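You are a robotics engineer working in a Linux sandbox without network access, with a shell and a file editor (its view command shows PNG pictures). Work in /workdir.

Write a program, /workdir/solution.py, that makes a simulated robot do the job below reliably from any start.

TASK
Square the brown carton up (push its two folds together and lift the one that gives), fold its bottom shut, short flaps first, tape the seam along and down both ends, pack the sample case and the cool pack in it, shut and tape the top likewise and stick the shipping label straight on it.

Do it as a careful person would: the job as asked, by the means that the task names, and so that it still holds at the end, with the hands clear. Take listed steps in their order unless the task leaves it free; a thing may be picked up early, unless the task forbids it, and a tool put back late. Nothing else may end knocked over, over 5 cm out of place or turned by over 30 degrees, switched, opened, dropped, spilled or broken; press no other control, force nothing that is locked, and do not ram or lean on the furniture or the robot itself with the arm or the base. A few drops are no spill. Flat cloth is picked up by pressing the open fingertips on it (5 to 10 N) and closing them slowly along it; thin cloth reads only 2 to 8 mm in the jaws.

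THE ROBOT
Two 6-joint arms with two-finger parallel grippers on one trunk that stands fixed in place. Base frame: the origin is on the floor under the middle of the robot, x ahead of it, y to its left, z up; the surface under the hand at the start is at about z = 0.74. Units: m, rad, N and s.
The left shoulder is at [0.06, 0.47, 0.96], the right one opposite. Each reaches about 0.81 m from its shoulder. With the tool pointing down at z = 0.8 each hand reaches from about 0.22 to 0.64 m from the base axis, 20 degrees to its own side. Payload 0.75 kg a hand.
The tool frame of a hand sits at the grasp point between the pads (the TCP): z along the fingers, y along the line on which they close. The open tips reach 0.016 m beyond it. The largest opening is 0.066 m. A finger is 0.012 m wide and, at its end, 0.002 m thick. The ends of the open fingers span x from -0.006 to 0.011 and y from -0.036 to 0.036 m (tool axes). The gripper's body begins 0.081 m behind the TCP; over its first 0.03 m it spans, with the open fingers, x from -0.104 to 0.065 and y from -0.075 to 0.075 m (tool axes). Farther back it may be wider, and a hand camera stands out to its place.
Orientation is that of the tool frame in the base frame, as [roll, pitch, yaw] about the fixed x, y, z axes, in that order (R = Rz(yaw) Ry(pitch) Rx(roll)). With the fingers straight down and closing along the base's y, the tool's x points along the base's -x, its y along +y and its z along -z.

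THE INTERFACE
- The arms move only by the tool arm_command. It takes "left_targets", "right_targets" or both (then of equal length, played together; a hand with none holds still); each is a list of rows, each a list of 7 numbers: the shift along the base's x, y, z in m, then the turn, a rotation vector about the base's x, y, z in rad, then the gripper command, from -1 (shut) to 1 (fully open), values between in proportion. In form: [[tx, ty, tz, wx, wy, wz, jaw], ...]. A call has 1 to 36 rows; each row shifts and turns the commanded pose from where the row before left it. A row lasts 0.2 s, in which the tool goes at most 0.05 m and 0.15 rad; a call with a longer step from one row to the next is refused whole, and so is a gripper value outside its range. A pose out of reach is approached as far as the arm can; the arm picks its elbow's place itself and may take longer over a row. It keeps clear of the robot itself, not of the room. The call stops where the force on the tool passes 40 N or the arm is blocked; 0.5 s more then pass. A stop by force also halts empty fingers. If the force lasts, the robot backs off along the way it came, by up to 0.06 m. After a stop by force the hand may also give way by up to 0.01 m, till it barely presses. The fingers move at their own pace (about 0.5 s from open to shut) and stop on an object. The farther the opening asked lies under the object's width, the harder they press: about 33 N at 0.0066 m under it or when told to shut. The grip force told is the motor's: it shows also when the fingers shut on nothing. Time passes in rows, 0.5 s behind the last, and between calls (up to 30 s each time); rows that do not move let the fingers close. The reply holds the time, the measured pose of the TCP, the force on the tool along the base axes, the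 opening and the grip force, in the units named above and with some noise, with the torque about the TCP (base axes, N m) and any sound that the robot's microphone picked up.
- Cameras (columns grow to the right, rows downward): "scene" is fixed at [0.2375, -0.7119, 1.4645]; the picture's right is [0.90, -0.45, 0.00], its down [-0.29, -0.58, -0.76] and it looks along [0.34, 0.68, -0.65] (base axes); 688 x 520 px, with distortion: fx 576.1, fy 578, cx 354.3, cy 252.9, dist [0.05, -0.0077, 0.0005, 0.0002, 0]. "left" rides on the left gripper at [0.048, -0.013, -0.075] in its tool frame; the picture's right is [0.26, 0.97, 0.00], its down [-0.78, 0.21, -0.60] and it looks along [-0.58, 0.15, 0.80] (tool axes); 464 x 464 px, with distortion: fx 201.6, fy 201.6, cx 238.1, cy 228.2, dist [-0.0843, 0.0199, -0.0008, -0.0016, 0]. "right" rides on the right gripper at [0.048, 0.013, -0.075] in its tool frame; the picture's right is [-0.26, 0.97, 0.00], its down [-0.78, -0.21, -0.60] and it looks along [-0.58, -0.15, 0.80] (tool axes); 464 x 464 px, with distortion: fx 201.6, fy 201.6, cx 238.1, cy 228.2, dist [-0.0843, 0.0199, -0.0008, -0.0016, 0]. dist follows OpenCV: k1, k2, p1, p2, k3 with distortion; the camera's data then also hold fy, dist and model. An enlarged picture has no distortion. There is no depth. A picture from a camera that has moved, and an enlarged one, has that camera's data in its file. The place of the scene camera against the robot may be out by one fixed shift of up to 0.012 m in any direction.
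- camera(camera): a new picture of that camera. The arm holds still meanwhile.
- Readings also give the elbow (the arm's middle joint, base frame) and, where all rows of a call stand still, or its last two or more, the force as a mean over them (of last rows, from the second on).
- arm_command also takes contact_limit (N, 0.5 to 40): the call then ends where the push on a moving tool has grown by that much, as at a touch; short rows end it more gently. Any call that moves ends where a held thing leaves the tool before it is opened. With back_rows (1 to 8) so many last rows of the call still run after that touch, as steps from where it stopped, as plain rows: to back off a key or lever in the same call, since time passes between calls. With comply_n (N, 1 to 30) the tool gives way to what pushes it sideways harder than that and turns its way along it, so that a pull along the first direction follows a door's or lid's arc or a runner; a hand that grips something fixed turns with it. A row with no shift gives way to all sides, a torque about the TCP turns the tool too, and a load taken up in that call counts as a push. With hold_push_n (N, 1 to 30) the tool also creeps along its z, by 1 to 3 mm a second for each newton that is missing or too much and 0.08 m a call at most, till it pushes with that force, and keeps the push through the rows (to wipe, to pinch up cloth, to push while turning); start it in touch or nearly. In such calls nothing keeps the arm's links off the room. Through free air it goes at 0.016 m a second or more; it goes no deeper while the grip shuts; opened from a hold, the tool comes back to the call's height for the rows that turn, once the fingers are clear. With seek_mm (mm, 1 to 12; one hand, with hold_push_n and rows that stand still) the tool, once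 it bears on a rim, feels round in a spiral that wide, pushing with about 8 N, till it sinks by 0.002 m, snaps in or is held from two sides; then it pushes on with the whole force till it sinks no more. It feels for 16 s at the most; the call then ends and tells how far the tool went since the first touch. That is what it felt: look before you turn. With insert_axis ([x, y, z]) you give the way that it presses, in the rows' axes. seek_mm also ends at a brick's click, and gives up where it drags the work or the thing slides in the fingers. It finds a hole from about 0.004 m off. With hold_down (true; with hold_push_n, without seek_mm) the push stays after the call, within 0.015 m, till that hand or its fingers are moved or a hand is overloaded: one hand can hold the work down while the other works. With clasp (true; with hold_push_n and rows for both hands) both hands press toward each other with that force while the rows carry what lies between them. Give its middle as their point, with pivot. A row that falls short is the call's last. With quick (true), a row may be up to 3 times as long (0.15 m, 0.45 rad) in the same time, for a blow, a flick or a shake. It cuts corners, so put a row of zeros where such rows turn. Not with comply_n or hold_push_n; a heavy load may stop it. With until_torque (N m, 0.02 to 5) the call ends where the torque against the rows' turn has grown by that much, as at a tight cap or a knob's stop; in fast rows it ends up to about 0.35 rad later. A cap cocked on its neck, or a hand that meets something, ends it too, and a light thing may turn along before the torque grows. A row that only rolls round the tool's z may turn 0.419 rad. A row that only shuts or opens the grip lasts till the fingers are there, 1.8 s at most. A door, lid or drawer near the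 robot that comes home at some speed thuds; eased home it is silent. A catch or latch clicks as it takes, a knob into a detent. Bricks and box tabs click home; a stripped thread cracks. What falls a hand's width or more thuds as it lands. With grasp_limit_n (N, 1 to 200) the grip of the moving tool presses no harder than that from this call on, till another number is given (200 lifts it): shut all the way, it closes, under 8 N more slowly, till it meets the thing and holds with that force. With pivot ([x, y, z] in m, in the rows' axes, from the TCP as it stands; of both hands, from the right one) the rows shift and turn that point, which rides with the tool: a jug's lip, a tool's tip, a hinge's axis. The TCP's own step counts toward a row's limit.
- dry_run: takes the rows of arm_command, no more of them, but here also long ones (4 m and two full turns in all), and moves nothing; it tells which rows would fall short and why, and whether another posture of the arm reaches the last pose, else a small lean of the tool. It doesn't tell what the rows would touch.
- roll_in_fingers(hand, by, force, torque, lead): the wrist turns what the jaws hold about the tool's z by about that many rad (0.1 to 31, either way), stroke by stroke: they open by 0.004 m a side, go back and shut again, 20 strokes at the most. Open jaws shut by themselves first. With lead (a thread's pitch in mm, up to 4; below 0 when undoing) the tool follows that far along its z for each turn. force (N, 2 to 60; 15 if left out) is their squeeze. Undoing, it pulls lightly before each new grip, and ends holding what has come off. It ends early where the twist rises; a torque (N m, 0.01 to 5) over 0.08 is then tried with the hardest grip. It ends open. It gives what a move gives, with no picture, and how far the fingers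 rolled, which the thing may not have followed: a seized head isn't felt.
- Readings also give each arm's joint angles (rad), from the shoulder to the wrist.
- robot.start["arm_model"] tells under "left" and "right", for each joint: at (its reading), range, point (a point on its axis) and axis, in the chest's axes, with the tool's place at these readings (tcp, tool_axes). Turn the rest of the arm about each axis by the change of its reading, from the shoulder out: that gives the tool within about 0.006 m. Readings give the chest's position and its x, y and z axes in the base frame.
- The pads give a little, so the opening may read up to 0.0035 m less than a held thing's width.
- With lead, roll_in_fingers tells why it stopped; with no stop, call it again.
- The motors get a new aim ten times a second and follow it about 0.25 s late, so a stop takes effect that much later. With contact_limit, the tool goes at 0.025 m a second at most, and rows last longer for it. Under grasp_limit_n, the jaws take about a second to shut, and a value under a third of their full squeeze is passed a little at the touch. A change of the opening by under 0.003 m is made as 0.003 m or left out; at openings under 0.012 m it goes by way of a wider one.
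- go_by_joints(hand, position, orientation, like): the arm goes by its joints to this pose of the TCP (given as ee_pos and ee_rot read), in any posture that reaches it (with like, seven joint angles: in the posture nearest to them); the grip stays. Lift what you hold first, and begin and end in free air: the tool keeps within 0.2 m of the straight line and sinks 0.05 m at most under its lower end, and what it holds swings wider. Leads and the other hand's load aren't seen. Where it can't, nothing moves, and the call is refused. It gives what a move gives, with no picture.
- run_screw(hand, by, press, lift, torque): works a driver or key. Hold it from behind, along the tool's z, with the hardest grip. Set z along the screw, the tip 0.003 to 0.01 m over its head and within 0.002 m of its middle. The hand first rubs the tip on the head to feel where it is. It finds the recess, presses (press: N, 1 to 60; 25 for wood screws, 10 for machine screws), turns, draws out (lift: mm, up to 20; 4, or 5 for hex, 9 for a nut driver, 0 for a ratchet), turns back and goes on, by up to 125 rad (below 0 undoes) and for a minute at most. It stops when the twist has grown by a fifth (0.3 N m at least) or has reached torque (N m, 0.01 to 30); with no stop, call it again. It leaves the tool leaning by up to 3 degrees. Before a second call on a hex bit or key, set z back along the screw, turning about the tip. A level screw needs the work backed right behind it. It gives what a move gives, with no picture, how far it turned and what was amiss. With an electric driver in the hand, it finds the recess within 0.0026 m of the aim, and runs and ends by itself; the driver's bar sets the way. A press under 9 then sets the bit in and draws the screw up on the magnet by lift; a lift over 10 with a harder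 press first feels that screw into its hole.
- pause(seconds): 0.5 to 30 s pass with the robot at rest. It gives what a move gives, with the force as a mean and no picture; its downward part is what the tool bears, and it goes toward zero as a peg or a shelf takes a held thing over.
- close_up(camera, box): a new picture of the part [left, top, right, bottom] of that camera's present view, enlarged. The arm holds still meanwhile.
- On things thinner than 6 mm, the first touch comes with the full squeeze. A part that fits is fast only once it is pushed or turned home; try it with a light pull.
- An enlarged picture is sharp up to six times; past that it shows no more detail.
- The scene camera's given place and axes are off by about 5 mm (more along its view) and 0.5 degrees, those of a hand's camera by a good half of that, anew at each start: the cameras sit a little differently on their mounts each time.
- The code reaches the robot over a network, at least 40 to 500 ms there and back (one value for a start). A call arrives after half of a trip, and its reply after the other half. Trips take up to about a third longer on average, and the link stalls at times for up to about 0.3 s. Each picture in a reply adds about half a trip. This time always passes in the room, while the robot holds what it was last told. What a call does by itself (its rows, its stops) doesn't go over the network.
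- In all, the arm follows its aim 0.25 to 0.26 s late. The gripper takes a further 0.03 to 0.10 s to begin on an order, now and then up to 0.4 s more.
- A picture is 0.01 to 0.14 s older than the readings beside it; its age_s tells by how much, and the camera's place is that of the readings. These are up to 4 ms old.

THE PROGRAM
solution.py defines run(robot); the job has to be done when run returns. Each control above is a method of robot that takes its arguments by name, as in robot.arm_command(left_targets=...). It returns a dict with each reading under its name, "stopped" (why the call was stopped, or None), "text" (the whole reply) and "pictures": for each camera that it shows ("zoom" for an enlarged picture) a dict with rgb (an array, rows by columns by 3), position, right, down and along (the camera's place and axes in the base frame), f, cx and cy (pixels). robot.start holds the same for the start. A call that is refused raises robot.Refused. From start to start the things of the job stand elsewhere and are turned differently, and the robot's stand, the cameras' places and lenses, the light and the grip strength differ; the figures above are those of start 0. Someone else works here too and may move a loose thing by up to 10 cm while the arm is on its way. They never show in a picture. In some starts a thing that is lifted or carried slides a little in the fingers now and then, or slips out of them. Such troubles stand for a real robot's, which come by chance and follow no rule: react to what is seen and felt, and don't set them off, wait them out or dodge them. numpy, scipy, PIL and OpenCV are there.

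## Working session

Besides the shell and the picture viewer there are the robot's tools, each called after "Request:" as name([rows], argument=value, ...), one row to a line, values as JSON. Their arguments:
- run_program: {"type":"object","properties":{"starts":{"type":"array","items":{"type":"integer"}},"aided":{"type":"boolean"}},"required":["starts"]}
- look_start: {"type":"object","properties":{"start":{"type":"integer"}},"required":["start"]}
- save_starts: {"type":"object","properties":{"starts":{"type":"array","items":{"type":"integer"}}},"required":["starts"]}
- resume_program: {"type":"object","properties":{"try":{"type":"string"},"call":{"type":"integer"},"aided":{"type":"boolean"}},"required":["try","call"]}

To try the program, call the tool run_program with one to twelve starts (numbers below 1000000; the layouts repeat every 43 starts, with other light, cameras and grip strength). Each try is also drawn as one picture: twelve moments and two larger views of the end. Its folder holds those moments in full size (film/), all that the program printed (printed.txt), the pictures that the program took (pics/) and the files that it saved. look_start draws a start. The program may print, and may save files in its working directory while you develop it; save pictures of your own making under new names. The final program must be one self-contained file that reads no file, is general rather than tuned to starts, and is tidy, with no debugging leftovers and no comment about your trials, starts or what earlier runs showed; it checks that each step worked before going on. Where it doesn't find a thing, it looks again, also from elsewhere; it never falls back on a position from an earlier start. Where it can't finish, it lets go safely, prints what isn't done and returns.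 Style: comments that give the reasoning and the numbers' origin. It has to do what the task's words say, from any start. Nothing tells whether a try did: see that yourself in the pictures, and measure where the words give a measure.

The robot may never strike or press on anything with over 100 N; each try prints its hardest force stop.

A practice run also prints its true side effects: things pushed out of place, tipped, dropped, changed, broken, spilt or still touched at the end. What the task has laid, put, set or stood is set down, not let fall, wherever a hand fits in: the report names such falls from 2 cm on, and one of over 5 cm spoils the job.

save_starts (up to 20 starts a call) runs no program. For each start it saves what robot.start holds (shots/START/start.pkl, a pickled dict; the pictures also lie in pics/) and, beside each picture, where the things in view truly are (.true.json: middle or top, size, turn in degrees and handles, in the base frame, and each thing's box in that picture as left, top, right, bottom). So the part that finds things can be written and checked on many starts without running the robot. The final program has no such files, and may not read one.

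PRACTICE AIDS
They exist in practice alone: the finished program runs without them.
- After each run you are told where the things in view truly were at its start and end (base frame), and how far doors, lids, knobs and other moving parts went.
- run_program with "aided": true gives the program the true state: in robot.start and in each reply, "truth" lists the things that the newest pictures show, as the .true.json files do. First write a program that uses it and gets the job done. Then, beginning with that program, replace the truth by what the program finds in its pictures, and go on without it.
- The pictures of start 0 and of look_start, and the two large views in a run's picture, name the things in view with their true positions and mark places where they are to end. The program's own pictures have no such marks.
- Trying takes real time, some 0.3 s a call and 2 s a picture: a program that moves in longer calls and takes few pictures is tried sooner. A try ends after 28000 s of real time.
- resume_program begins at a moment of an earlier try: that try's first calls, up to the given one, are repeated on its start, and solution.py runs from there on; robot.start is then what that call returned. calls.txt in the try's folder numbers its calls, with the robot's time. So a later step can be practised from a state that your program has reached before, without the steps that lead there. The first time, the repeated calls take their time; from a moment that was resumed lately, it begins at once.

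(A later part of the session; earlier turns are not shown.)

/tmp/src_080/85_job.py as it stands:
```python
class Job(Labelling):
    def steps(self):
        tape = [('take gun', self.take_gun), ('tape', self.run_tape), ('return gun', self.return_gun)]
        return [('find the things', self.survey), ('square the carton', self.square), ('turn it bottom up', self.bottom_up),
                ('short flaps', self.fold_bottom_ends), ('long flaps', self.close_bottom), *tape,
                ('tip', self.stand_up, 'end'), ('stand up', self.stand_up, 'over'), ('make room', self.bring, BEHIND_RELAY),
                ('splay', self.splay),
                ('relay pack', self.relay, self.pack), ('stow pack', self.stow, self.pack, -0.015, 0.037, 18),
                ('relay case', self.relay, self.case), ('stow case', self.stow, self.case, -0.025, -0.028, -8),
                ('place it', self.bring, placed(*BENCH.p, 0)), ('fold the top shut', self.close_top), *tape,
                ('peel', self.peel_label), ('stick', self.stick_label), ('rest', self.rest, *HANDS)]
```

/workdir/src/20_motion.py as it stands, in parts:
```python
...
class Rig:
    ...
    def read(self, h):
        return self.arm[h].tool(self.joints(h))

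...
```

```bash
cd /workdir; (OMP_NUM_THREADS=1 python3 dev/dry.py > /tmp/dry.txt 2>&1 &) ; cat src/10_math.py src/30_vision.py
```

```text
import re
from contextlib import suppress
from functools import partial
from itertools import product

import cv2
import numpy as np
from scipy.linalg import block_diag
from scipy.spatial.distance import cdist
from scipy.spatial.transform import Rotation

rad, deg = np.radians, np.degrees
HANDS = ('left', 'right')
TABLE = 0.74


class Trouble(Exception):
    """A step cannot be done or did not work."""


# ---------------------------------------------------------------- geometry

def V(*a):
    return np.array(a, float)


X, Y, Z = np.eye(3)
ZERO = V(0, 0, 0)


def norm(v):
    return float(np.linalg.norm(v))


def unit(v):
    return np.asarray(v, float) / np.linalg.norm(v)


def rot(v):
    return cv2.Rodrigues(np.asarray(v, float))[0]


def rotvec(R):
    return Rotation.from_matrix(R).as_rotvec()


def rx(a):
    return rot(a * X)


def ry(a):
    return rot(a * Y)


def rz(a):
    return rot(a * Z)


def wrap(a, period=2 * np.pi):
    return (a + period / 2) % period - period / 2


def frame(z, x=None, y=None):
    """Axes with the given z, and x (or y) as near to the given one as possible."""
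    z = unit(z)
    if x is None:
        x = np.cross(y, z)
    x = unit(x - z * (x @ z))
    return np.column_stack([x, np.cross(z, x), z])


class Pose:
    """A place and its axes. As a hand's target it also holds the jaw command (None: as before)
    and the force with which the hand is to push."""

    def __init__(self, p, R, jaw=None, push=ZERO):
        self.p, self.R, self.jaw, self.push = np.asarray(p, float), R, jaw, push

    def __matmul__(self, o):
        if isinstance(o, Pose):
            return Pose(self.p + self.R @ o.p, self.R @ o.R, o.jaw, self.R @ o.push)
        return self.p + np.asarray(o, float) @ self.R.T

    def inv(self):
        return Pose(-self.R.T @ self.p, self.R.T)

    def but(self, shift=ZERO, jaw=None, push=None):
        return Pose(self.p + shift, self.R, self.jaw if jaw is None else jaw, self.push if push is None else push)

    def toward(self, o, f):
        return Pose(self.p + f * (o.p - self.p), rot(f * rotvec(o.R @ self.R.T)) @ self.R, o.jaw,
                    self.push + f * (o.push - self.push))

    @property
    def yaw(self):
        return float(np.arctan2(self.R[1, 0], self.R[0, 0]))


def placed(x, y, z, yaw):
    return Pose(V(x, y, z), rz(yaw))


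def nudged(d):
    """A small shift and turn, given as six numbers."""
    return Pose(d[:3], rot(d[3:]))


def lean(tilt, azimuth, camera=1):
    """Tool axes tilted from straight down toward an azimuth (degrees), the camera on the upper (1) or lower side."""
    return rz(rad(azimuth)) @ ry(np.pi - rad(tilt)) @ rz(np.pi * (camera > 0))


def dense(way, parts=3):
    return [a.toward(b, k / parts) for a, b in zip(way, way[1:]) for k in range(parts)] + [way[-1]]


def jaw_for(width):
    return 2 * width / 0.066 - 1


# ---------------------------------------------------------------- seeing
# A thing is a list of convex solids, each (colour, corners), built from a few numbers. It is measured by
# moving those numbers until the solids' outline lies on the edges of that colour in all pictures at once.

# For each colour, the mix of R, G and B in which its edges stand out. With the table taken as white, the
# differences are blind to shadows on the table.
CONTRAST = dict(card=(1, 0, -1), orange=(1, 0, -1), blue=(-1, 0, 1), red=(1, -2, 1), roll=(1, 0, -1),
                white=(1, 1, 1), black=(-1, -1, -1))
# How far (m, rad) the cameras may be from where they are told to be. A hand: as in Arm.fault; the wrist joints
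# are off by degrees. The scene camera: a shift and a turn. On top of that, from one picture to the next: SLIP.
FAULT = dict(hand=np.r_[rad([1.3, 0.5, 0.5, 2.5, 2.5, 3]), [0.007] * 3, [0.0015] * 3, [rad(0.4)] * 3],
             scene=np.repeat([0.01, rad(0.6)], 3))
SLIP = dict(hand=np.repeat([0.001, rad(0.25)], 3), scene=np.repeat([0.0005, rad(0.03)], 3))
SAMPLE_STEP = 5         # px between the samples along an outline
EDGE_NOISE = 1.0        # px; more than a single edge's, as neighbouring samples err together


def given_pose(picture):
    return Pose(picture['position'], np.column_stack([picture[k] for k in ('right', 'down', 'along')]))


class Eye:
    """A camera: what carries it, its place on that, and the colour that the table has in its pictures."""

    def __init__(self, name, part, arm=None, told=nudged(np.zeros(6))):
        self.name, self.part, self.arm, self.kind = name, part, arm, 'hand' if arm else 'scene'
        self.told = self.mount = told
        self.white = None


class Optics:
    """The three cameras, and all that is known of their faults: one vector with its covariance."""

    def __init__(self, arms, told):
        self.eye = {h: Eye(h, slice(15 * i, 15 * i + 15), arms[h], told[h]) for i, h in enumerate(HANDS)}
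        self.eye['scene'] = Eye('scene', slice(30, 36))
        self.fault = np.zeros(36)
        self.unknown = np.diag(np.concatenate([FAULT[e.kind] for e in self.eye.values()]) ** 2)
        # The faults are such that a hand pointing down over the table is within some millimetres of its reading.
        rows = []
        for h, arm in arms.items():
            q = arm.solve(Pose(V(0.4, 0.15 * arm.side, 0.85), frame(-Z, x=-X)))
            rows.append(np.zeros((3, 36)))
            rows[-1][:, self.eye[h].part] = V(*[arm.tool(q, d).p - arm.tool(q).p for d in 1e-5 * np.eye(15)]).T / 1e-5
        J = np.vstack(rows) / 0.004
        self.covariance = self.unknown = np.linalg.inv(np.linalg.inv(self.unknown) + J.T @ J)

    def forget(self):
        self.covariance = self.unknown
        self.adopt(np.zeros(36))

    def learn(self, fit):
        """Keep what a fit has shown. A little is forgotten each time, as the faults also depend on the posture."""
        self.covariance = fit.covariance + 0.002 * self.unknown
        self.adopt(fit.fault)

    def adopt(self, fault):
        self.fault = fault
        for eye in self.eye.values():
            if eye.arm:
                arm = eye.arm
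                arm.fault = self.fault[eye.part]
                arm.goal = arm.tool(arm.q).but(jaw=arm.goal.jaw, push=arm.goal.push)


class View:
    """One picture, without distortion and sorted into colours."""

    def __init__(self, optics, name, picture):
        self.optics, self.eye = optics, optics.eye[name]
        self.raw = given_pose(picture) @ self.eye.told.inv()
        self.q = self.eye.arm.unchain(self.raw, self.eye.arm.q) if self.eye.arm else None
        self.f, self.c = V(picture['f'], picture.get('fy', picture['f'])), V(picture['cx'], picture['cy'])
        rgb = np.asarray(picture['rgb'], np.uint8)
        if 'dist' in picture:
            K = V((self.f[0], 0, self.c[0]), (0, self.f[1], self.c[1]), (0, 0, 1))
            rgb = cv2.undistort(rgb, K, V(*picture['dist']))
        self.size = V(*rgb.shape[1::-1])
        self.place()
        if self.eye.white is None:
            self.eye.white = self.table_colour(rgb)
        self.rgb = ((rgb + 1.0) / self.eye.white).astype(np.float32)
        self.masks = self.sort_colours()

    def carried(self, fault):
        return self.eye.arm.tool(self.q, fault) if self.eye.arm else self.raw @ nudged(fault)

    def place(self, fault=None, slip=np.zeros(6)):
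        self.carrier = self.carried((self.optics.fault if fault is None else fault)[self.eye.part]) @ nudged(slip)
        self.camera = self.carrier @ self.eye.mount

    def sway(self):
        """How each fault shifts and turns what carries the camera, in its own axes."""
        fault, sway = self.optics.fault[self.eye.part], np.zeros((6, 36))
        back = self.carried(fault).inv()
        moved = [back @ self.carried(fault + d) for d in 1e-4 * np.eye(len(fault))]
        sway[:, self.eye.part] = V(*[np.r_[m.p, rotvec(m.R)] for m in moved]).T / 1e-4
        return sway

    def project(self, points):
        d = (points - self.camera.p) @ self.camera.R
        return self.c + self.f * d[..., :2] / np.maximum(d[..., 2:], 0.02), d[..., 2]

    def sees(self, uv, depth, border=3):
        return (depth > 0.03) & (uv > border).all(-1) & (uv < self.size - 1 - border).all(-1)

    def on_level(self, uv, z):
        d = np.concatenate([(uv - self.c) / self.f, np.ones(uv.shape[:-1] + (1,))], -1) @ self.camera.R.T
        return self.camera.p + d * (z - self.camera.p[2]) / np.minimum(d[..., 2:], -0.05)

    def table_colour(self, rgb):
        """The commonest pale colour where the table must be."""
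        x, y = np.meshgrid(np.arange(0.27, 0.75, 0.008), np.arange(-0.5, 0.6, 0.008))
        uv, depth = self.project(np.column_stack([x.ravel(), y.ravel(), np.full(x.size, TABLE)]))
        u, v = uv[self.sees(uv, depth)].astype(int).T
        p = cv2.blur(rgb, (5, 5))[v, u] + 1.0
        tint = np.log(p[:, ::2] / p[:, 1:2])
        pale = (p[:, 1] > 80) & (np.abs(tint - (-0.11, -0.03)) < 0.23).all(1)
        if pale.sum() < 100:
            raise Trouble('the %s camera does not see the table' % self.eye.name)
        p, tint = p[pale], tint[pale]
        near = np.linalg.norm(tint[::10, None] - tint, axis=2) < 0.03
        return np.median(p[near[(near @ p[:, 1]).argmax()]], 0)

    def sort_colours(self):
        """Tints are log(R/G) and log(B/G): card (0.33, -0.43), tape (0.5, -0.9), sample case (0.75, -1.0),
        gun (1.1, -0.2), cool pack (-0.2, 0.15), label (0.12, -0.1); the robot is dark and nearly grey."""
        R, G, B = cv2.split(cv2.GaussianBlur(self.rgb, (0, 0), 0.8) + 0.01)
        r, b, top = np.log(R / G), np.log(B / G), np.maximum(np.maximum(R, G), B)
        warm = (r - b > 0.52) & (R - B > 0.07)
        red = (r > 0.25) & (r + b > 0.28) & (R > 0.1)
        orange = warm & ~red & (r > 0.59 - np.maximum(0, b + 0.75) * 0.35)
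        card = warm & ~red & ~orange & (r > 0.2)
        masks = dict(card=card, orange=orange, red=red, roll=red | warm & (r - b > 0.98),
                     blue=(b - r > 0.17) & (b > 0.03) & (top > 0.2), white=(top > 0.85) & (r > 0.05) & ~warm,
                     black=(top < 0.36) & ~warm, dim=(top < 0.5) & ~warm)
        for colour, mask in masks.items():
            square = np.ones((7, 7) if colour == 'dim' else (3, 3), np.uint8)       # blurred edges look dim too
            mask = cv2.morphologyEx(cv2.morphologyEx(mask.astype(np.uint8), cv2.MORPH_OPEN, square), cv2.MORPH_CLOSE, square)
            if colour in ('orange', 'blue', 'white'):       # these have print on them
                cv2.drawContours(mask, cv2.findContours(mask, cv2.RETR_EXTERNAL, cv2.CHAIN_APPROX_SIMPLE)[0], -1, 1, -1)
            masks[colour] = mask
        return masks

    def blank(self, solids):
        """Take these solids for part of the robot, whatever colour they reflect."""
        cover = cv2.dilate(sum(self.draw(solids).values()), np.ones((13, 13), np.uint8))
        self.masks = {colour: mask | cover if colour == 'dim' else mask & ~cover for colour, mask in self.masks.items()}

    def hidden(self, colour):
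        """Where the robot may be in the way. White and black things are told by brightness alone."""
        return self.masks['dim'] * (colour not in ('white', 'black')) & ~self.masks[colour]

    def draw(self, solids, scale=1.0):
        """For each colour, the part of the picture that the solids cover."""
        covers = {}
        for colour, corners in solids:
            cover = covers.setdefault(colour, np.zeros((self.size[::-1] * scale).astype(int), np.uint8))
            uv, depth = self.project(corners)
            if depth.max() > 0.03:
                cv2.fillConvexPoly(cover, cv2.convexHull((uv * scale * 8).astype(np.int32)), 1, shift=3)
        return covers

    def outline(self, solids):
        """Samples of the outline: their colours, the weights of the corners that they lie between, their places
        in the picture and the way out."""
        corners = np.vstack([c for _, c in solids])
        at, _ = self.project(corners)
        first, hulls, samples = 0, [], []
        for colour, own in solids:
            i = first + cv2.convexHull(at[first:first + len(own)].astype(np.float32), returnPoints=False)[:, 0]
            j = np.roll(i, -1)
            lengths = np.linalg.norm(at[j] - at[i], axis=1)
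            normals = (at[j] - at[i])[:, ::-1] * (1, -1) / (lengths[:, None] + 1e-9)
            hulls.append((colour, normals, (normals * at[i]).sum(1)))
            for a, b, normal, count in zip(i, j, normals, np.minimum(80, lengths / SAMPLE_STEP + 0.5).astype(int)):
                samples += [(len(hulls) - 1, a, b, (k + 0.5) / count, *normal) for k in range(count)]
            first += len(own)
        samples = V(*samples).reshape(-1, 6)
        (owner, a, b), share, out = samples[:, :3].astype(int).T, samples[:, 3], samples[:, 4:]
        colours = np.array([colour for colour, _ in solids])[owner]
        weights = np.eye(first)[a] * (1 - share[:, None]) + np.eye(first)[b] * share[:, None]
        uv, depth = self.project(weights @ corners)
        keep = self.sees(uv, depth, 5)
        for colour, normals, limits in hulls:
            for beyond in (0.1, 3):
                keep &= (colours != colour) | ((uv + beyond * out) @ normals.T > limits).any(1)
        return colours[keep], weights[keep], uv[keep], out[keep]

    def edges(self, colour, uv, out, reach):
        """How far outward of each sample the colour ends (nan: nowhere near), and which samples can be judged."""
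        t = np.arange(-reach - 3, reach + 4)
        line = uv[:, None] + t[:, None] * out[:, None]
        inside, hidden = sample(self.masks[colour], line) > 0, sample(self.hidden(colour), line, 1) > 0
        ends = inside[:, 2:-4] & inside[:, 3:-3] & ~inside[:, 4:-2] & ~inside[:, 6:] & ~hidden[:, 5:-1] & ~hidden[:, 6:]
        cost = np.where(ends, np.abs(t[3:-3] + 0.5), np.inf)
        rough = t[3:-3][cost.argmin(1)] + 0.5
        # To a fraction of a pixel: the middle of the contrast's fall.
        s = np.arange(-3.5, 4)
        line = uv[:, None] + (rough[:, None] + s)[..., None] * out[:, None]
        fall = np.maximum(0, -np.diff(sample(self.rgb, line, smooth=True) @ V(*CONTRAST[colour]), axis=1)) ** 2 + 1e-12
        offset = np.where(ends.any(1), rough + fall @ (s[1:] - 0.5) / fall.sum(1), np.nan)
        behind = sum(sample(self.masks[c], uv - 3 * out) for c in ('card', 'orange', 'blue') if c != colour) * ~inside[:, reach]
        return offset, ~hidden[:, reach:reach + 7].any(1) & (behind == 0)


def table_edge(views):
    """The x at which the table begins; its edge runs across in front of the robot."""
    xs, ys = np.arange(0.17, 0.4, 0.002), np.arange(-0.45, 0.3, 0.005)
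    points = np.stack([*np.meshgrid(xs, ys, indexing='ij'), np.full((len(xs), len(ys)), TABLE)], -1)
    count = 0
    for view in views:
        uv, depth = view.project(points)
        R, G, B = np.log(sample(view.rgb, uv, smooth=True) + 0.01).transpose(2, 0, 1)
        count = count + (view.sees(uv, depth) & (G > -0.5) & (np.abs(R - G) < 0.08) & (np.abs(B - G) < 0.08)).sum(1)
    rise = [count[k:k + 6].sum() - 2 * count[k - 6:k].sum() for k in range(6, len(xs) - 6)]
    return xs[6 + int(np.argmax(rise))]


def sample(image, uv, beyond=0, smooth=False):
    flat = uv.reshape(-1, 1, 2).astype(np.float32)
    if not len(flat):
        return np.zeros(uv.shape[:-1] + image.shape[2:])
    parts = [cv2.remap(image, flat[k:k + 30000], None, cv2.INTER_LINEAR if smooth else cv2.INTER_NEAREST, borderValue=beyond)
             for k in range(0, len(flat), 30000)]
    return np.concatenate(parts).reshape(uv.shape[:-1] + image.shape[2:])


class Fit:
    """The numbers of a shape that suit the pictures best, how sure each is, and how much of the outline was met.
    The cameras' faults and slips are solved for as well, unless the shape is fixed to the hand that looks."""

    def __init__(self, shape, guess, spread, views, reaches=(20, 12, 8, 5, 3, 3), in_hand=False):
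        optics, n = views[0].optics, len(guess)
        start = np.r_[guess, optics.fault, np.zeros(6 * len(views))]
        prior = np.linalg.inv(block_diag(np.diag(V(*spread) ** 2), optics.covariance,
                                         *[np.diag(SLIP[view.eye.kind] ** 2) for view in views]))
        sways = [np.hstack([view.sway(), np.eye(6 * len(views))[6 * i:6 * i + 6]]) * (not in_hand) for i, view in enumerate(views)]
        state = start
        for reach in reaches:
            for view, slip in zip(views, state[n + 36:].reshape(-1, 6)):
                view.place(state[n:n + 36], slip)
            J, offsets, judged = self.measure(shape, state[:n], views, sways, reach)
            J, e, step = J[np.isfinite(offsets)], offsets[np.isfinite(offsets)], 0 * state
            # Edges that belong to something else lose their weight round by round.
            for scale in (reach, reach / 2, reach / 4):
                w = 1 / (1 + ((e - J @ step) / scale) ** 2) / max(EDGE_NOISE, reach / 2) ** 2
                normal = prior + J.T @ (w[:, None] * J)
                step = np.linalg.solve(normal, J.T @ (w * e) - prior @ (state - start))
            state = state + step
        covariance = np.linalg.inv(normal)
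        self.x, self.spread = state[:n], np.sqrt(np.diag(covariance)[:n])
        self.fault, self.covariance = state[n:n + 36], covariance[n:n + 36, n:n + 36]
        self.met = int((np.abs(np.nan_to_num(offsets, nan=9))[judged] < 2.5).sum())
        self.share = self.met / max(1, judged.sum())

    @staticmethod
    def measure(shape, x, views, sways, reach):
        """The edges' offsets from the outline, and how the outline moves with each unknown."""
        solids = shape(x)
        corners = np.vstack([c for _, c in solids])
        moves = [(np.vstack([c for _, c in shape(x + d)]) - corners) / 1e-4 for d in 1e-4 * np.eye(len(x))]
        Js, offsets, judged = [np.zeros((0, len(x) + sways[0].shape[1]))], [np.zeros(0)], [np.zeros(0, bool)]
        for view, sway in zip(views, sways):
            colours, weights, uv, out = view.outline(solids)
            camera, carrier, points = view.camera, view.carrier, weights @ corners
            depth = (points - camera.p) @ camera.R[:, 2]
            slope = np.column_stack([out * view.f, -(out * (uv - view.c)).sum(1)]) / depth[:, None] @ camera.R.T
            J = np.column_stack([(slope * (weights @ move)).sum(1) for move in moves]
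                                + [-np.hstack([slope @ carrier.R, np.cross(points - carrier.p, slope) @ carrier.R]) @ sway])
            for colour in sorted(set(colours)):
                mine = colours == colour
                offset, plain = view.edges(colour, uv[mine], out[mine], reach)
                Js.append(J[mine])
                offsets.append(offset)
                judged.append(plain)
        return np.vstack(Js), np.concatenate(offsets), np.concatenate(judged)


def search(shape, guess, views, yaws):
    """A rough place from nothing: the shape is tried on every patch of its colour, at each of the yaws, and the
    best tries are shifted and turned until they cover the most of that colour and the least of anything else."""
    solids, gains, tries = shape(V(*guess)), [], []
    colour = solids[0][0]
    for view in views:
        view.place()
        size = tuple((view.size / 4).astype(int))
        gains.append({c: cv2.resize(2.0 * view.masks[c] + view.hidden(c) - 1, size, interpolation=cv2.INTER_AREA)
                      for c in {c for c, _ in solids}})
        _, _, stats, centres = cv2.connectedComponentsWithStats(view.masks[colour])
        for k in 1 + np.argsort(-stats[1:, 4])[:3]:
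            for yaw in yaws:
                middles = [p.mean(0) for c, p in shape(V(0, 0, yaw, *guess[3:])) if c == colour]
                for middle in middles if len(middles) < 3 else [np.mean(middles, 0)]:
                    x, y, _ = view.on_level(centres[k], middle[2]) - middle
                    if stats[k, 4] > 60 and 0.1 < x < 0.9 and abs(y) < 0.8:
                        tries.append(V(x, y, yaw, *guess[3:]))

    def gain(x):
        solids = shape(x)
        return sum(g[c][cover > 0].sum() for view, g in zip(views, gains) for c, cover in view.draw(solids, 0.25).items())

    def climb(x):
        best = gain(x)
        for step in (0.04, 0.02, 0.01, 0.005):
            moves = [s * d for d in np.eye(len(x))[:3] * V(step, step, 6 * step)[:, None] for s in (1, -1)]
            for _ in range(8):
                value, k = max((gain(x + d), k) for k, d in enumerate(moves))
                if value <= best:
                    break
                best, x = value, x + moves[k]
        return best, x

    return [x for _, x in sorted(map(climb, sorted(tries, key=gain)[-3:]), key=lambda t: -t[0])]
```

```bash
cd /workdir && sed -n '225,330p' src/50_carton.py; head -3 src/60_flaps.py
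```

```text
            # The fingers point at the wall's middle and, half way through the turn, downward.
            n, poses = outward[h], path(spot)
            down = frame(n, x=-poses[len(poses) // 2].R[2])[:, 0]
            # The open tube is held off its middle, so that the squeeze works against its springing flat.
            aside = -0.01 * Z if wall == LEFT else 0.006 * n[0] * Y
            for slant, swing, side in product((35, 25, 45), (0, -15, 15, -30, 30), (-1, 1)):
                toward = rot(n * rad(swing)) @ down
                R = frame(toward * np.sin(rad(slant)) - n * np.cos(rad(slant)), x=side * toward)
                if slant < 40 or side < 0:
                    yield tip_at(n * (REACH[wall] + BOARD / 2) + aside - leading_corner(R, n), R)

        def way(h, clasp, spot):
            clear, poses = clasp.but(shift=0.03 * outward[h]), path(spot)
            return [(poses[0] @ clear).but(shift=0.06 * Z), poses[0] @ clear] + [pose @ clasp for pose in poses[::2]] + [poses[-1] @ clear]

        best = (-np.inf, None, None)
        for spot in spots:
            if self.clearance([spot]) > min(0, self.clearance([carton.spot]) - 0.002):
                rated = {h: max(((self.rate(h, way(h, c, spot), [carton])[0], c) for c in clasps(h, spot)), key=lambda t: min(t[0], 0.15))
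                         for h in HANDS}
                best = max(best, (min(room for room, _ in rated.values()), spot, rated), key=lambda t: t[0])
                if best[0] > 0.1:
                    break
        _, spot, rated = best
        if not rated:
            raise Trouble('there is no room to turn the carton')
        clasp = {h: rated[h][1] for h in HANDS}
        self.approach(carton, lambda: carton.pose, **{h: {0: [carton.pose.inv() @ p for p in way(h, clasp[h], spot)]} for h in HANDS})
        poses = path(spot)
        self.settle({h: [poses[0] @ clasp[h].but(shift=gap * outward[h]) for gap in (0.03, 0.015)] for h in HANDS})
        self.confirm(carton)
        poses, carton.former = path(spot), [carton.state]
        carton.put(spot)
        carton.expect(stance)
        # 6 N hold the carton against turning between the tips; more would shear it.
        pressed = {h: clasp[h].but(push=-6 * outward[h]) for h in HANDS}
        self.move({h: poses[0] @ pressed[h] for h in HANDS}, step=0.005)
        self.move({h: [pose @ pressed[h] for pose in poses[1:]] for h in HANDS}, step=0.012, turn=0.07)
        self.move({h: [poses[-1] @ clasp[h].but(shift=gap * outward[h]) for gap in (0, 0.03)] for h in HANDS}, step=0.01)
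        self.rest(*HANDS)
        if not self.look(carton):
            raise Trouble('the carton has not come along')
        carton.former = []

    def bottom_up(self):
        carton = self.carton
        if carton.stance == 'tube':
            self.square()
            here = placed(*carton.pose.p[:2], TABLE, carton.x[2])
            carton.expect(corner=(deg(carton.x[3]), 10), upper=(0, 2), lower=(0, 2))
            spots = [ASKEW, here] + [here.toward(placed(0.37, y, TABLE, rad(-85)), 0.7) for y in (here.p[1], -0.13)]
            self.clasp('legs', [self.on_table(spot) for spot in spots], NEAR)

    def tip(self, stance):
        """One of the two quarter turns, toward the robot, that bring the taped bottom down."""
        carton = self.carton
        if carton.stance != stance:
            self.clasp(stance, [placed(0.39, y, TABLE, 0) for y in (-0.13, -0.11, -0.15, -0.09, -0.17, -0.07, -0.19, -0.05)], LEFT)
        if stance == 'over':
            carton.expect('upright', upper=(0, 3), lower=(90, 0.5))

    def shift(self, flap, spots, lift):
        """Take the carton through some spots by one of its standing flaps."""
        carton, n = self.carton, OUTWARD[flap]
        pinches = {(tilt, side): Pose(n * REACH[flap] + 0.04 * Z, rot(n * rad(tilt)) @ frame(-Z, y=side * n), jaw_for(0.035))
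                   for tilt in (0, 20, -20) for side in (1, -1)}

        def path():
            return [spot.but(shift=(carton.rim.p[2] - TABLE + lift) * Z) for spot in dense([carton.spot] + spots, 2)]

        pinch = pinches[self.approach(carton, lambda: carton.rim, right={
            choice: [pinch.but(shift=0.07 * Z), pinch] + [carton.rim.inv() @ pose @ pinch for pose in path()[::2]]
            for choice, pinch in pinches.items()})['right']]
        self.ease('right', carton.rim @ pinch)
        self.grip('right', SHUT, 20)
        if self.width('right') < 0.001:
            raise Trouble('the flap is not between the fingers')
        self.move(dict(right=[pose @ pinch.but(jaw=SHUT) for pose in path()]), step=0.012, turn=0.08)
        carton.put(spots[-1])
        self.settle(dict(right=carton.rim @ pinch.but(jaw=SHUT)), step=0.01)
        self.grip('right', pinch.jaw)
        self.move(dict(right=carton.rim @ pinch.but(shift=0.08 * Z)))
        self.rest('right')
        self.find(carton)

    def bring(self, goal, within=0.012, degrees=4):
        """On its legs the carton is lifted by a long flap and turned where it has room; upright it is slid by a short one.
        Folded flaps give no hold, so then it is clasped. Its place matters less sideways, and less with each try."""
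        carton = self.carton
        for slack in (1, 1.2, 1.5, 2, 2):
            if norm((carton.x[:2] - goal.p[:2]) * (1, 0.7)) < slack * within and abs(carton.x[2] - goal.yaw) < slack * rad(degrees):
                return
            if carton.upper[NEAR if carton.stance == 'upright' else RIGHT] > 15:
                self.clasp(carton.stance, [goal], LEFT, 0.015 * (carton.stance == 'legs'))
            elif carton.stance == 'upright':
                self.shift(NEAR, [goal], 0)
            elif abs(carton.x[2] - goal.yaw) < rad(20):
                self.shift(RIGHT, [goal], 0.015)
            else:
                turns = [[placed(*goal.p + dy * Y, a) for a in (carton.x[2], goal.yaw)] for dy in (0, 0.03, -0.03, 0.06, -0.06)]
                self.shift(RIGHT, max(turns, key=lambda spots: self.clearance(dense(spots, 6))) + [goal], 0.02)
        raise Trouble('the carton does not stay in its place')


# ---------------------------------------------------------------- folding the flaps
# Poses are in the axes of the carton's rim. A flap springs back by four tenths of the angle that it was folded to.
```

```bash
cd /workdir; cat /tmp/dry.txt | cut -c1-220; pgrep -af dry.py; wc -l src/*.py
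```

```text
0: drag[ 4. 40.]0 <square t> arms-1 <tape the> (5) <pack the> (4) arms-1 <tape the> arms-1 <stick th>
1: drag[ 4. 40.]0 <square t> arms-1 <tape the> (5) <pack the> (4) arms-1 <tape the> arms-1 <stick th>
2: drag[-35.   0.]0 <square t> arms-1 <tape the> (4) arms-1 <tape the> arms-1 <stick th>
   120 src/10_math.py
   295 src/20_motion.py
   316 src/30_vision.py
   189 src/35_things.py
   321 src/40_cell.py
   328 src/50_carton.py
   165 src/60_flaps.py
    98 src/65_packing.py
   293 src/70_tape.py
   118 src/75_label.py
    46 src/85_job.py
    13 src/90_run.py
  2302 total
```

```bash
cd /workdir; python3 -m pyflakes --version 2>&1 | head -1
```

```text
python3.13: No module named pyflakes
```

```bash
cd /workdir; cat src/*.py > /tmp/final.py; cat > dev/unused.py <<'EOF'
import ast,sys,builtins,re,collections
src=open('/tmp/final.py').read()
t=ast.parse(src)
defs=collections.OrderedDict()
for n in t.body:
    if isinstance(n,(ast.FunctionDef,ast.ClassDef)):
        if n.name in defs: print('dup',n.name)
        defs[n.name]=n.lineno
        if isinstance(n,ast.ClassDef):
            for m in n.body:
                if isinstance(m,ast.FunctionDef) and not m.name.startswith('__'): defs[m.name]=m.lineno
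    elif isinstance(n,ast.Assign):
        for x in ast.walk(n):
            if isinstance(x,ast.Name) and isinstance(x.ctx,ast.Store):
                if x.id in defs and x.id.isupper(): print('dup',x.id)
                defs[x.id]=n.lineno
    elif isinstance(n,(ast.Import,ast.ImportFrom)):
        for a in n.names: defs[(a.asname or a.name).split('.')[0]]=n.lineno
used=collections.Counter()
for x in ast.walk(t):
    if isinstance(x,ast.Name) and isinstance(x.ctx,ast.Load): used[x.id]+=1
    if isinstance(x,ast.Attribute) and isinstance(x.ctx,ast.Load): used[x.attr]+=1
for k,l in defs.items():
    if not used[k]: print('unused',k,l)
# attributes stored but never loaded
st={x.attr for x in ast.walk(t) if isinstance(x,ast.Attribute) and isinstance(x.ctx,ast.Store)}
for a in st:
    if not used[a]: print('attr unused',a)
# locals
def funcs(n):
    for x in ast.walk(n):
        if isinstance(x,(ast.FunctionDef,)): yield x
for f in funcs(t):
    ld={x.id for x in ast.walk(f) if isinstance(x,ast.Name) and isinstance(x.ctx,ast.Load)}
    stv={x.id for x in ast.walk(f) if isinstance(x,ast.Name) and isinstance(x.ctx,ast.Store)}
    args={a.arg for a in f.args.args+f.args.kwonlyargs}
    for v in (stv|args)-ld-{'_','self'}: print('local unused',f.name,v,f.lineno)
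# undefined
allst={x.id for x in ast.walk(t) if isinstance(x,ast.Name) and isinstance(x.ctx,ast.Store)}|{a.arg for x in ast.walk(t) if isinstance(x,ast.arguments) for a in x.args+x.kwonlyargs+([x.vararg] if x.vararg else [])+([x.kwarg] if x.kwarg else [])}|{x.name for x in ast.walk(t) if isinstance(x,(ast.FunctionDef,ast.ClassDef))}|{x.name for x in ast.walk(t) if isinstance(x,ast.ExceptHandler)}
for x in ast.walk(t):
    if isinstance(x,ast.Name) and isinstance(x.ctx,ast.Load) and x.id not in defs and x.id not in allst and not hasattr(builtins,x.id): print('undefined',x.id,x.lineno)
print(max(len(l) for l in src.splitlines()), len(src.splitlines()))
EOF
python3 dev/unused.py; grep -n "open(\|truth\|pickle\|import " /tmp/final.py
```

```text
unused run 2290
145 2302
1:import re
2:from contextlib import suppress
3:from functools import partial
4:from itertools import product
6:import cv2
7:import numpy as np
8:from scipy.linalg import block_diag
9:from scipy.spatial.distance import cdist
10:from scipy.spatial.transform import Rotation
```

```bash
cd /workdir; cat src/*.py > solution.py; cp solution.py dev/final_v1.py; sleep 120; cat /tmp/dry.txt | cut -c1-200; ps -o etime,cmd -p 19553
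```

```text
0: drag[ 4. 40.]0 <square t> arms-1 <tape the> (5) <pack the> (4) arms-1 <tape the> arms-1 <stick th>
1: drag[ 4. 40.]0 <square t> arms-1 <tape the> (5) <pack the> (4) arms-1 <tape the> arms-1 <stick th>
2: drag[-35.   0.]0 <square t> arms-1 <tape the> (4) arms-1 <tape the> arms-1 <stick th>
3: drag[0. 0.]-8 drag[-26. -20.]0 <square t> arms-1 <tape the> (5) <pack the> (4) arms-1 <tape the> arms-1 <stick th>
4: drag[0. 0.]10 drag[-94.  20.]0 <square t> arms-1 <tape the> (4) arms-1 <tape the> arms-1 <stick th>
5: arms-1 <tape the> (5) <pack the> (4) arms-1 <tape the> arms-1 <stick th>
6: drag[0. 0.]-15 drag[ 1. 40.]0 <square t> arms-1 <tape the> (5) <pack the> (4) arms-1 <tape the> arms-1 <stick th>
7: drag[0. 0.]10 drag[ -2. -20.]0 <square t> arms-1 <tape the> (8) 3 <pack the> 3 <pack the> (4) arms-1 <tape the> arms-1 <stick th>
8: drag[0. 0.]19 drag[-86. -20.]0 <square t> arms-1 <tape the> (4) arms-1 <tape the> arms-1 <stick th>
9: drag[0. 0.]-20 <square t> arms-1 <tape the> (5) <pack the> (4) arms-1 <tape the> arms-1 <stick th>
10: drag[-40. -20.]0 <square t> arms-1 <tape the> 6 (5) <pack the> (4) arms-1 <tape the> arms-1 <stick th>
11: drag[ 20. -20.]0 <square t> arms-1 <tape the> (5) <pack the> (4) arms-1 <tape the> arms-1 <stick th>
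12: drag[-99. -40.]0 <square t> arms-1 <tape the> (5) <pack the> (4) arms-1 <tape the> arms-1 <stick th>
13: drag[0. 0.]35 drag[-50.  40.]0 <square t> arms-1 <tape the> (5) <pack the> (4) arms-1 <tape the> arms-1 <stick th>
14: 5/11 <square t> 2/18 <turn it > arms-1 <tape the> (5) <pack the> (4) arms-1 <tape the> arms-1 <stick th>
15: drag[-67. -40.]0 <square t> arms-1 <tape the> 6/18 <stand it> 5 (5) <pack the> (4) arms-1 <tape the> arms-1 <stick th>
16: drag[0. 0.]-7 drag[-24.   0.]0 <square t> arms-1 <tape the> (5) <pack the> (4) arms-1 <tape the> arms-1 <stick th>
17: drag[ 8. 60.]0 drag[0. 0.]19 drag[-40. -40.]0 <square t> arms-1 <tape the> (5) <pack the> (4) arms-1 <tape the> arms-1 <stick th>
    ELAPSED CMD
```

```bash
cd /workdir; cat src/85_job.py src/90_run.py
```

```text
# ---------------------------------------------------------------- the job

class Job(Labelling):

    def steps(self):
        """Each step begins by seeing how things stand, so it can be taken again if it goes wrong."""
        return [('find the things', self.survey),
                ('square the carton up', self.square),
                ('turn it bottom up', self.bottom_up),
                ("fold the bottom's short flaps", self.fold_bottom_ends),
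                ("fold the bottom's long flaps", self.close_bottom),
                ('tape the bottom', self.tape_seam),
                ('lay the tape gun aside', self.return_gun),
                ('tip the carton on its end', partial(self.tip, 'end')),
                ('stand it upright', partial(self.tip, 'over')),
                ('open its top wide', self.open_top),
                ('pack the cool pack', partial(self.stow, self.pack, -0.015, 0.037, 18)),
                ('pack the sample case', partial(self.stow, self.case, -0.025, -0.028, -8)),
                ('fold the top shut', self.close_top),
                ('tape the top', self.tape_seam),
                ('put the tape gun back', self.return_gun),
                ('stick the label on', self.label_carton),
                ('take the hands away', partial(self.rest, *HANDS))]

    def recover(self):
        with suppress(Trouble):
            self.let_go()
            if self.carton.seen:
                self.take_stock()

    def attempt(self, what, step):
        for _ in range(4):
            try:
                step()
                return True
            except Trouble as trouble:
                print('Could not %s: %s.' % (what, trouble))
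                self.recover()
        return False

    def give_up(self):
        for step in (self.put_items_down, self.put_label_back, self.return_gun, self.let_go):
            with suppress(Trouble):
                step()


def run(robot):
    cv2.setNumThreads(1)
    job, undone = Job(robot), []
    steps = job.steps()
    for k, (what, step) in enumerate(steps):
        if not job.attempt(what, step):
            undone.append(what)
            # The work can go on with the gun out of its place, as long as it is out of the hand.
            if step != job.return_gun or job.arm['right'].held:
                job.give_up()
                undone += [what for what, _ in steps[k + 1:]]
                break
    print('Not done: %s.' % '; '.join(undone) if undone else 'The carton is packed, taped and labelled.')
```

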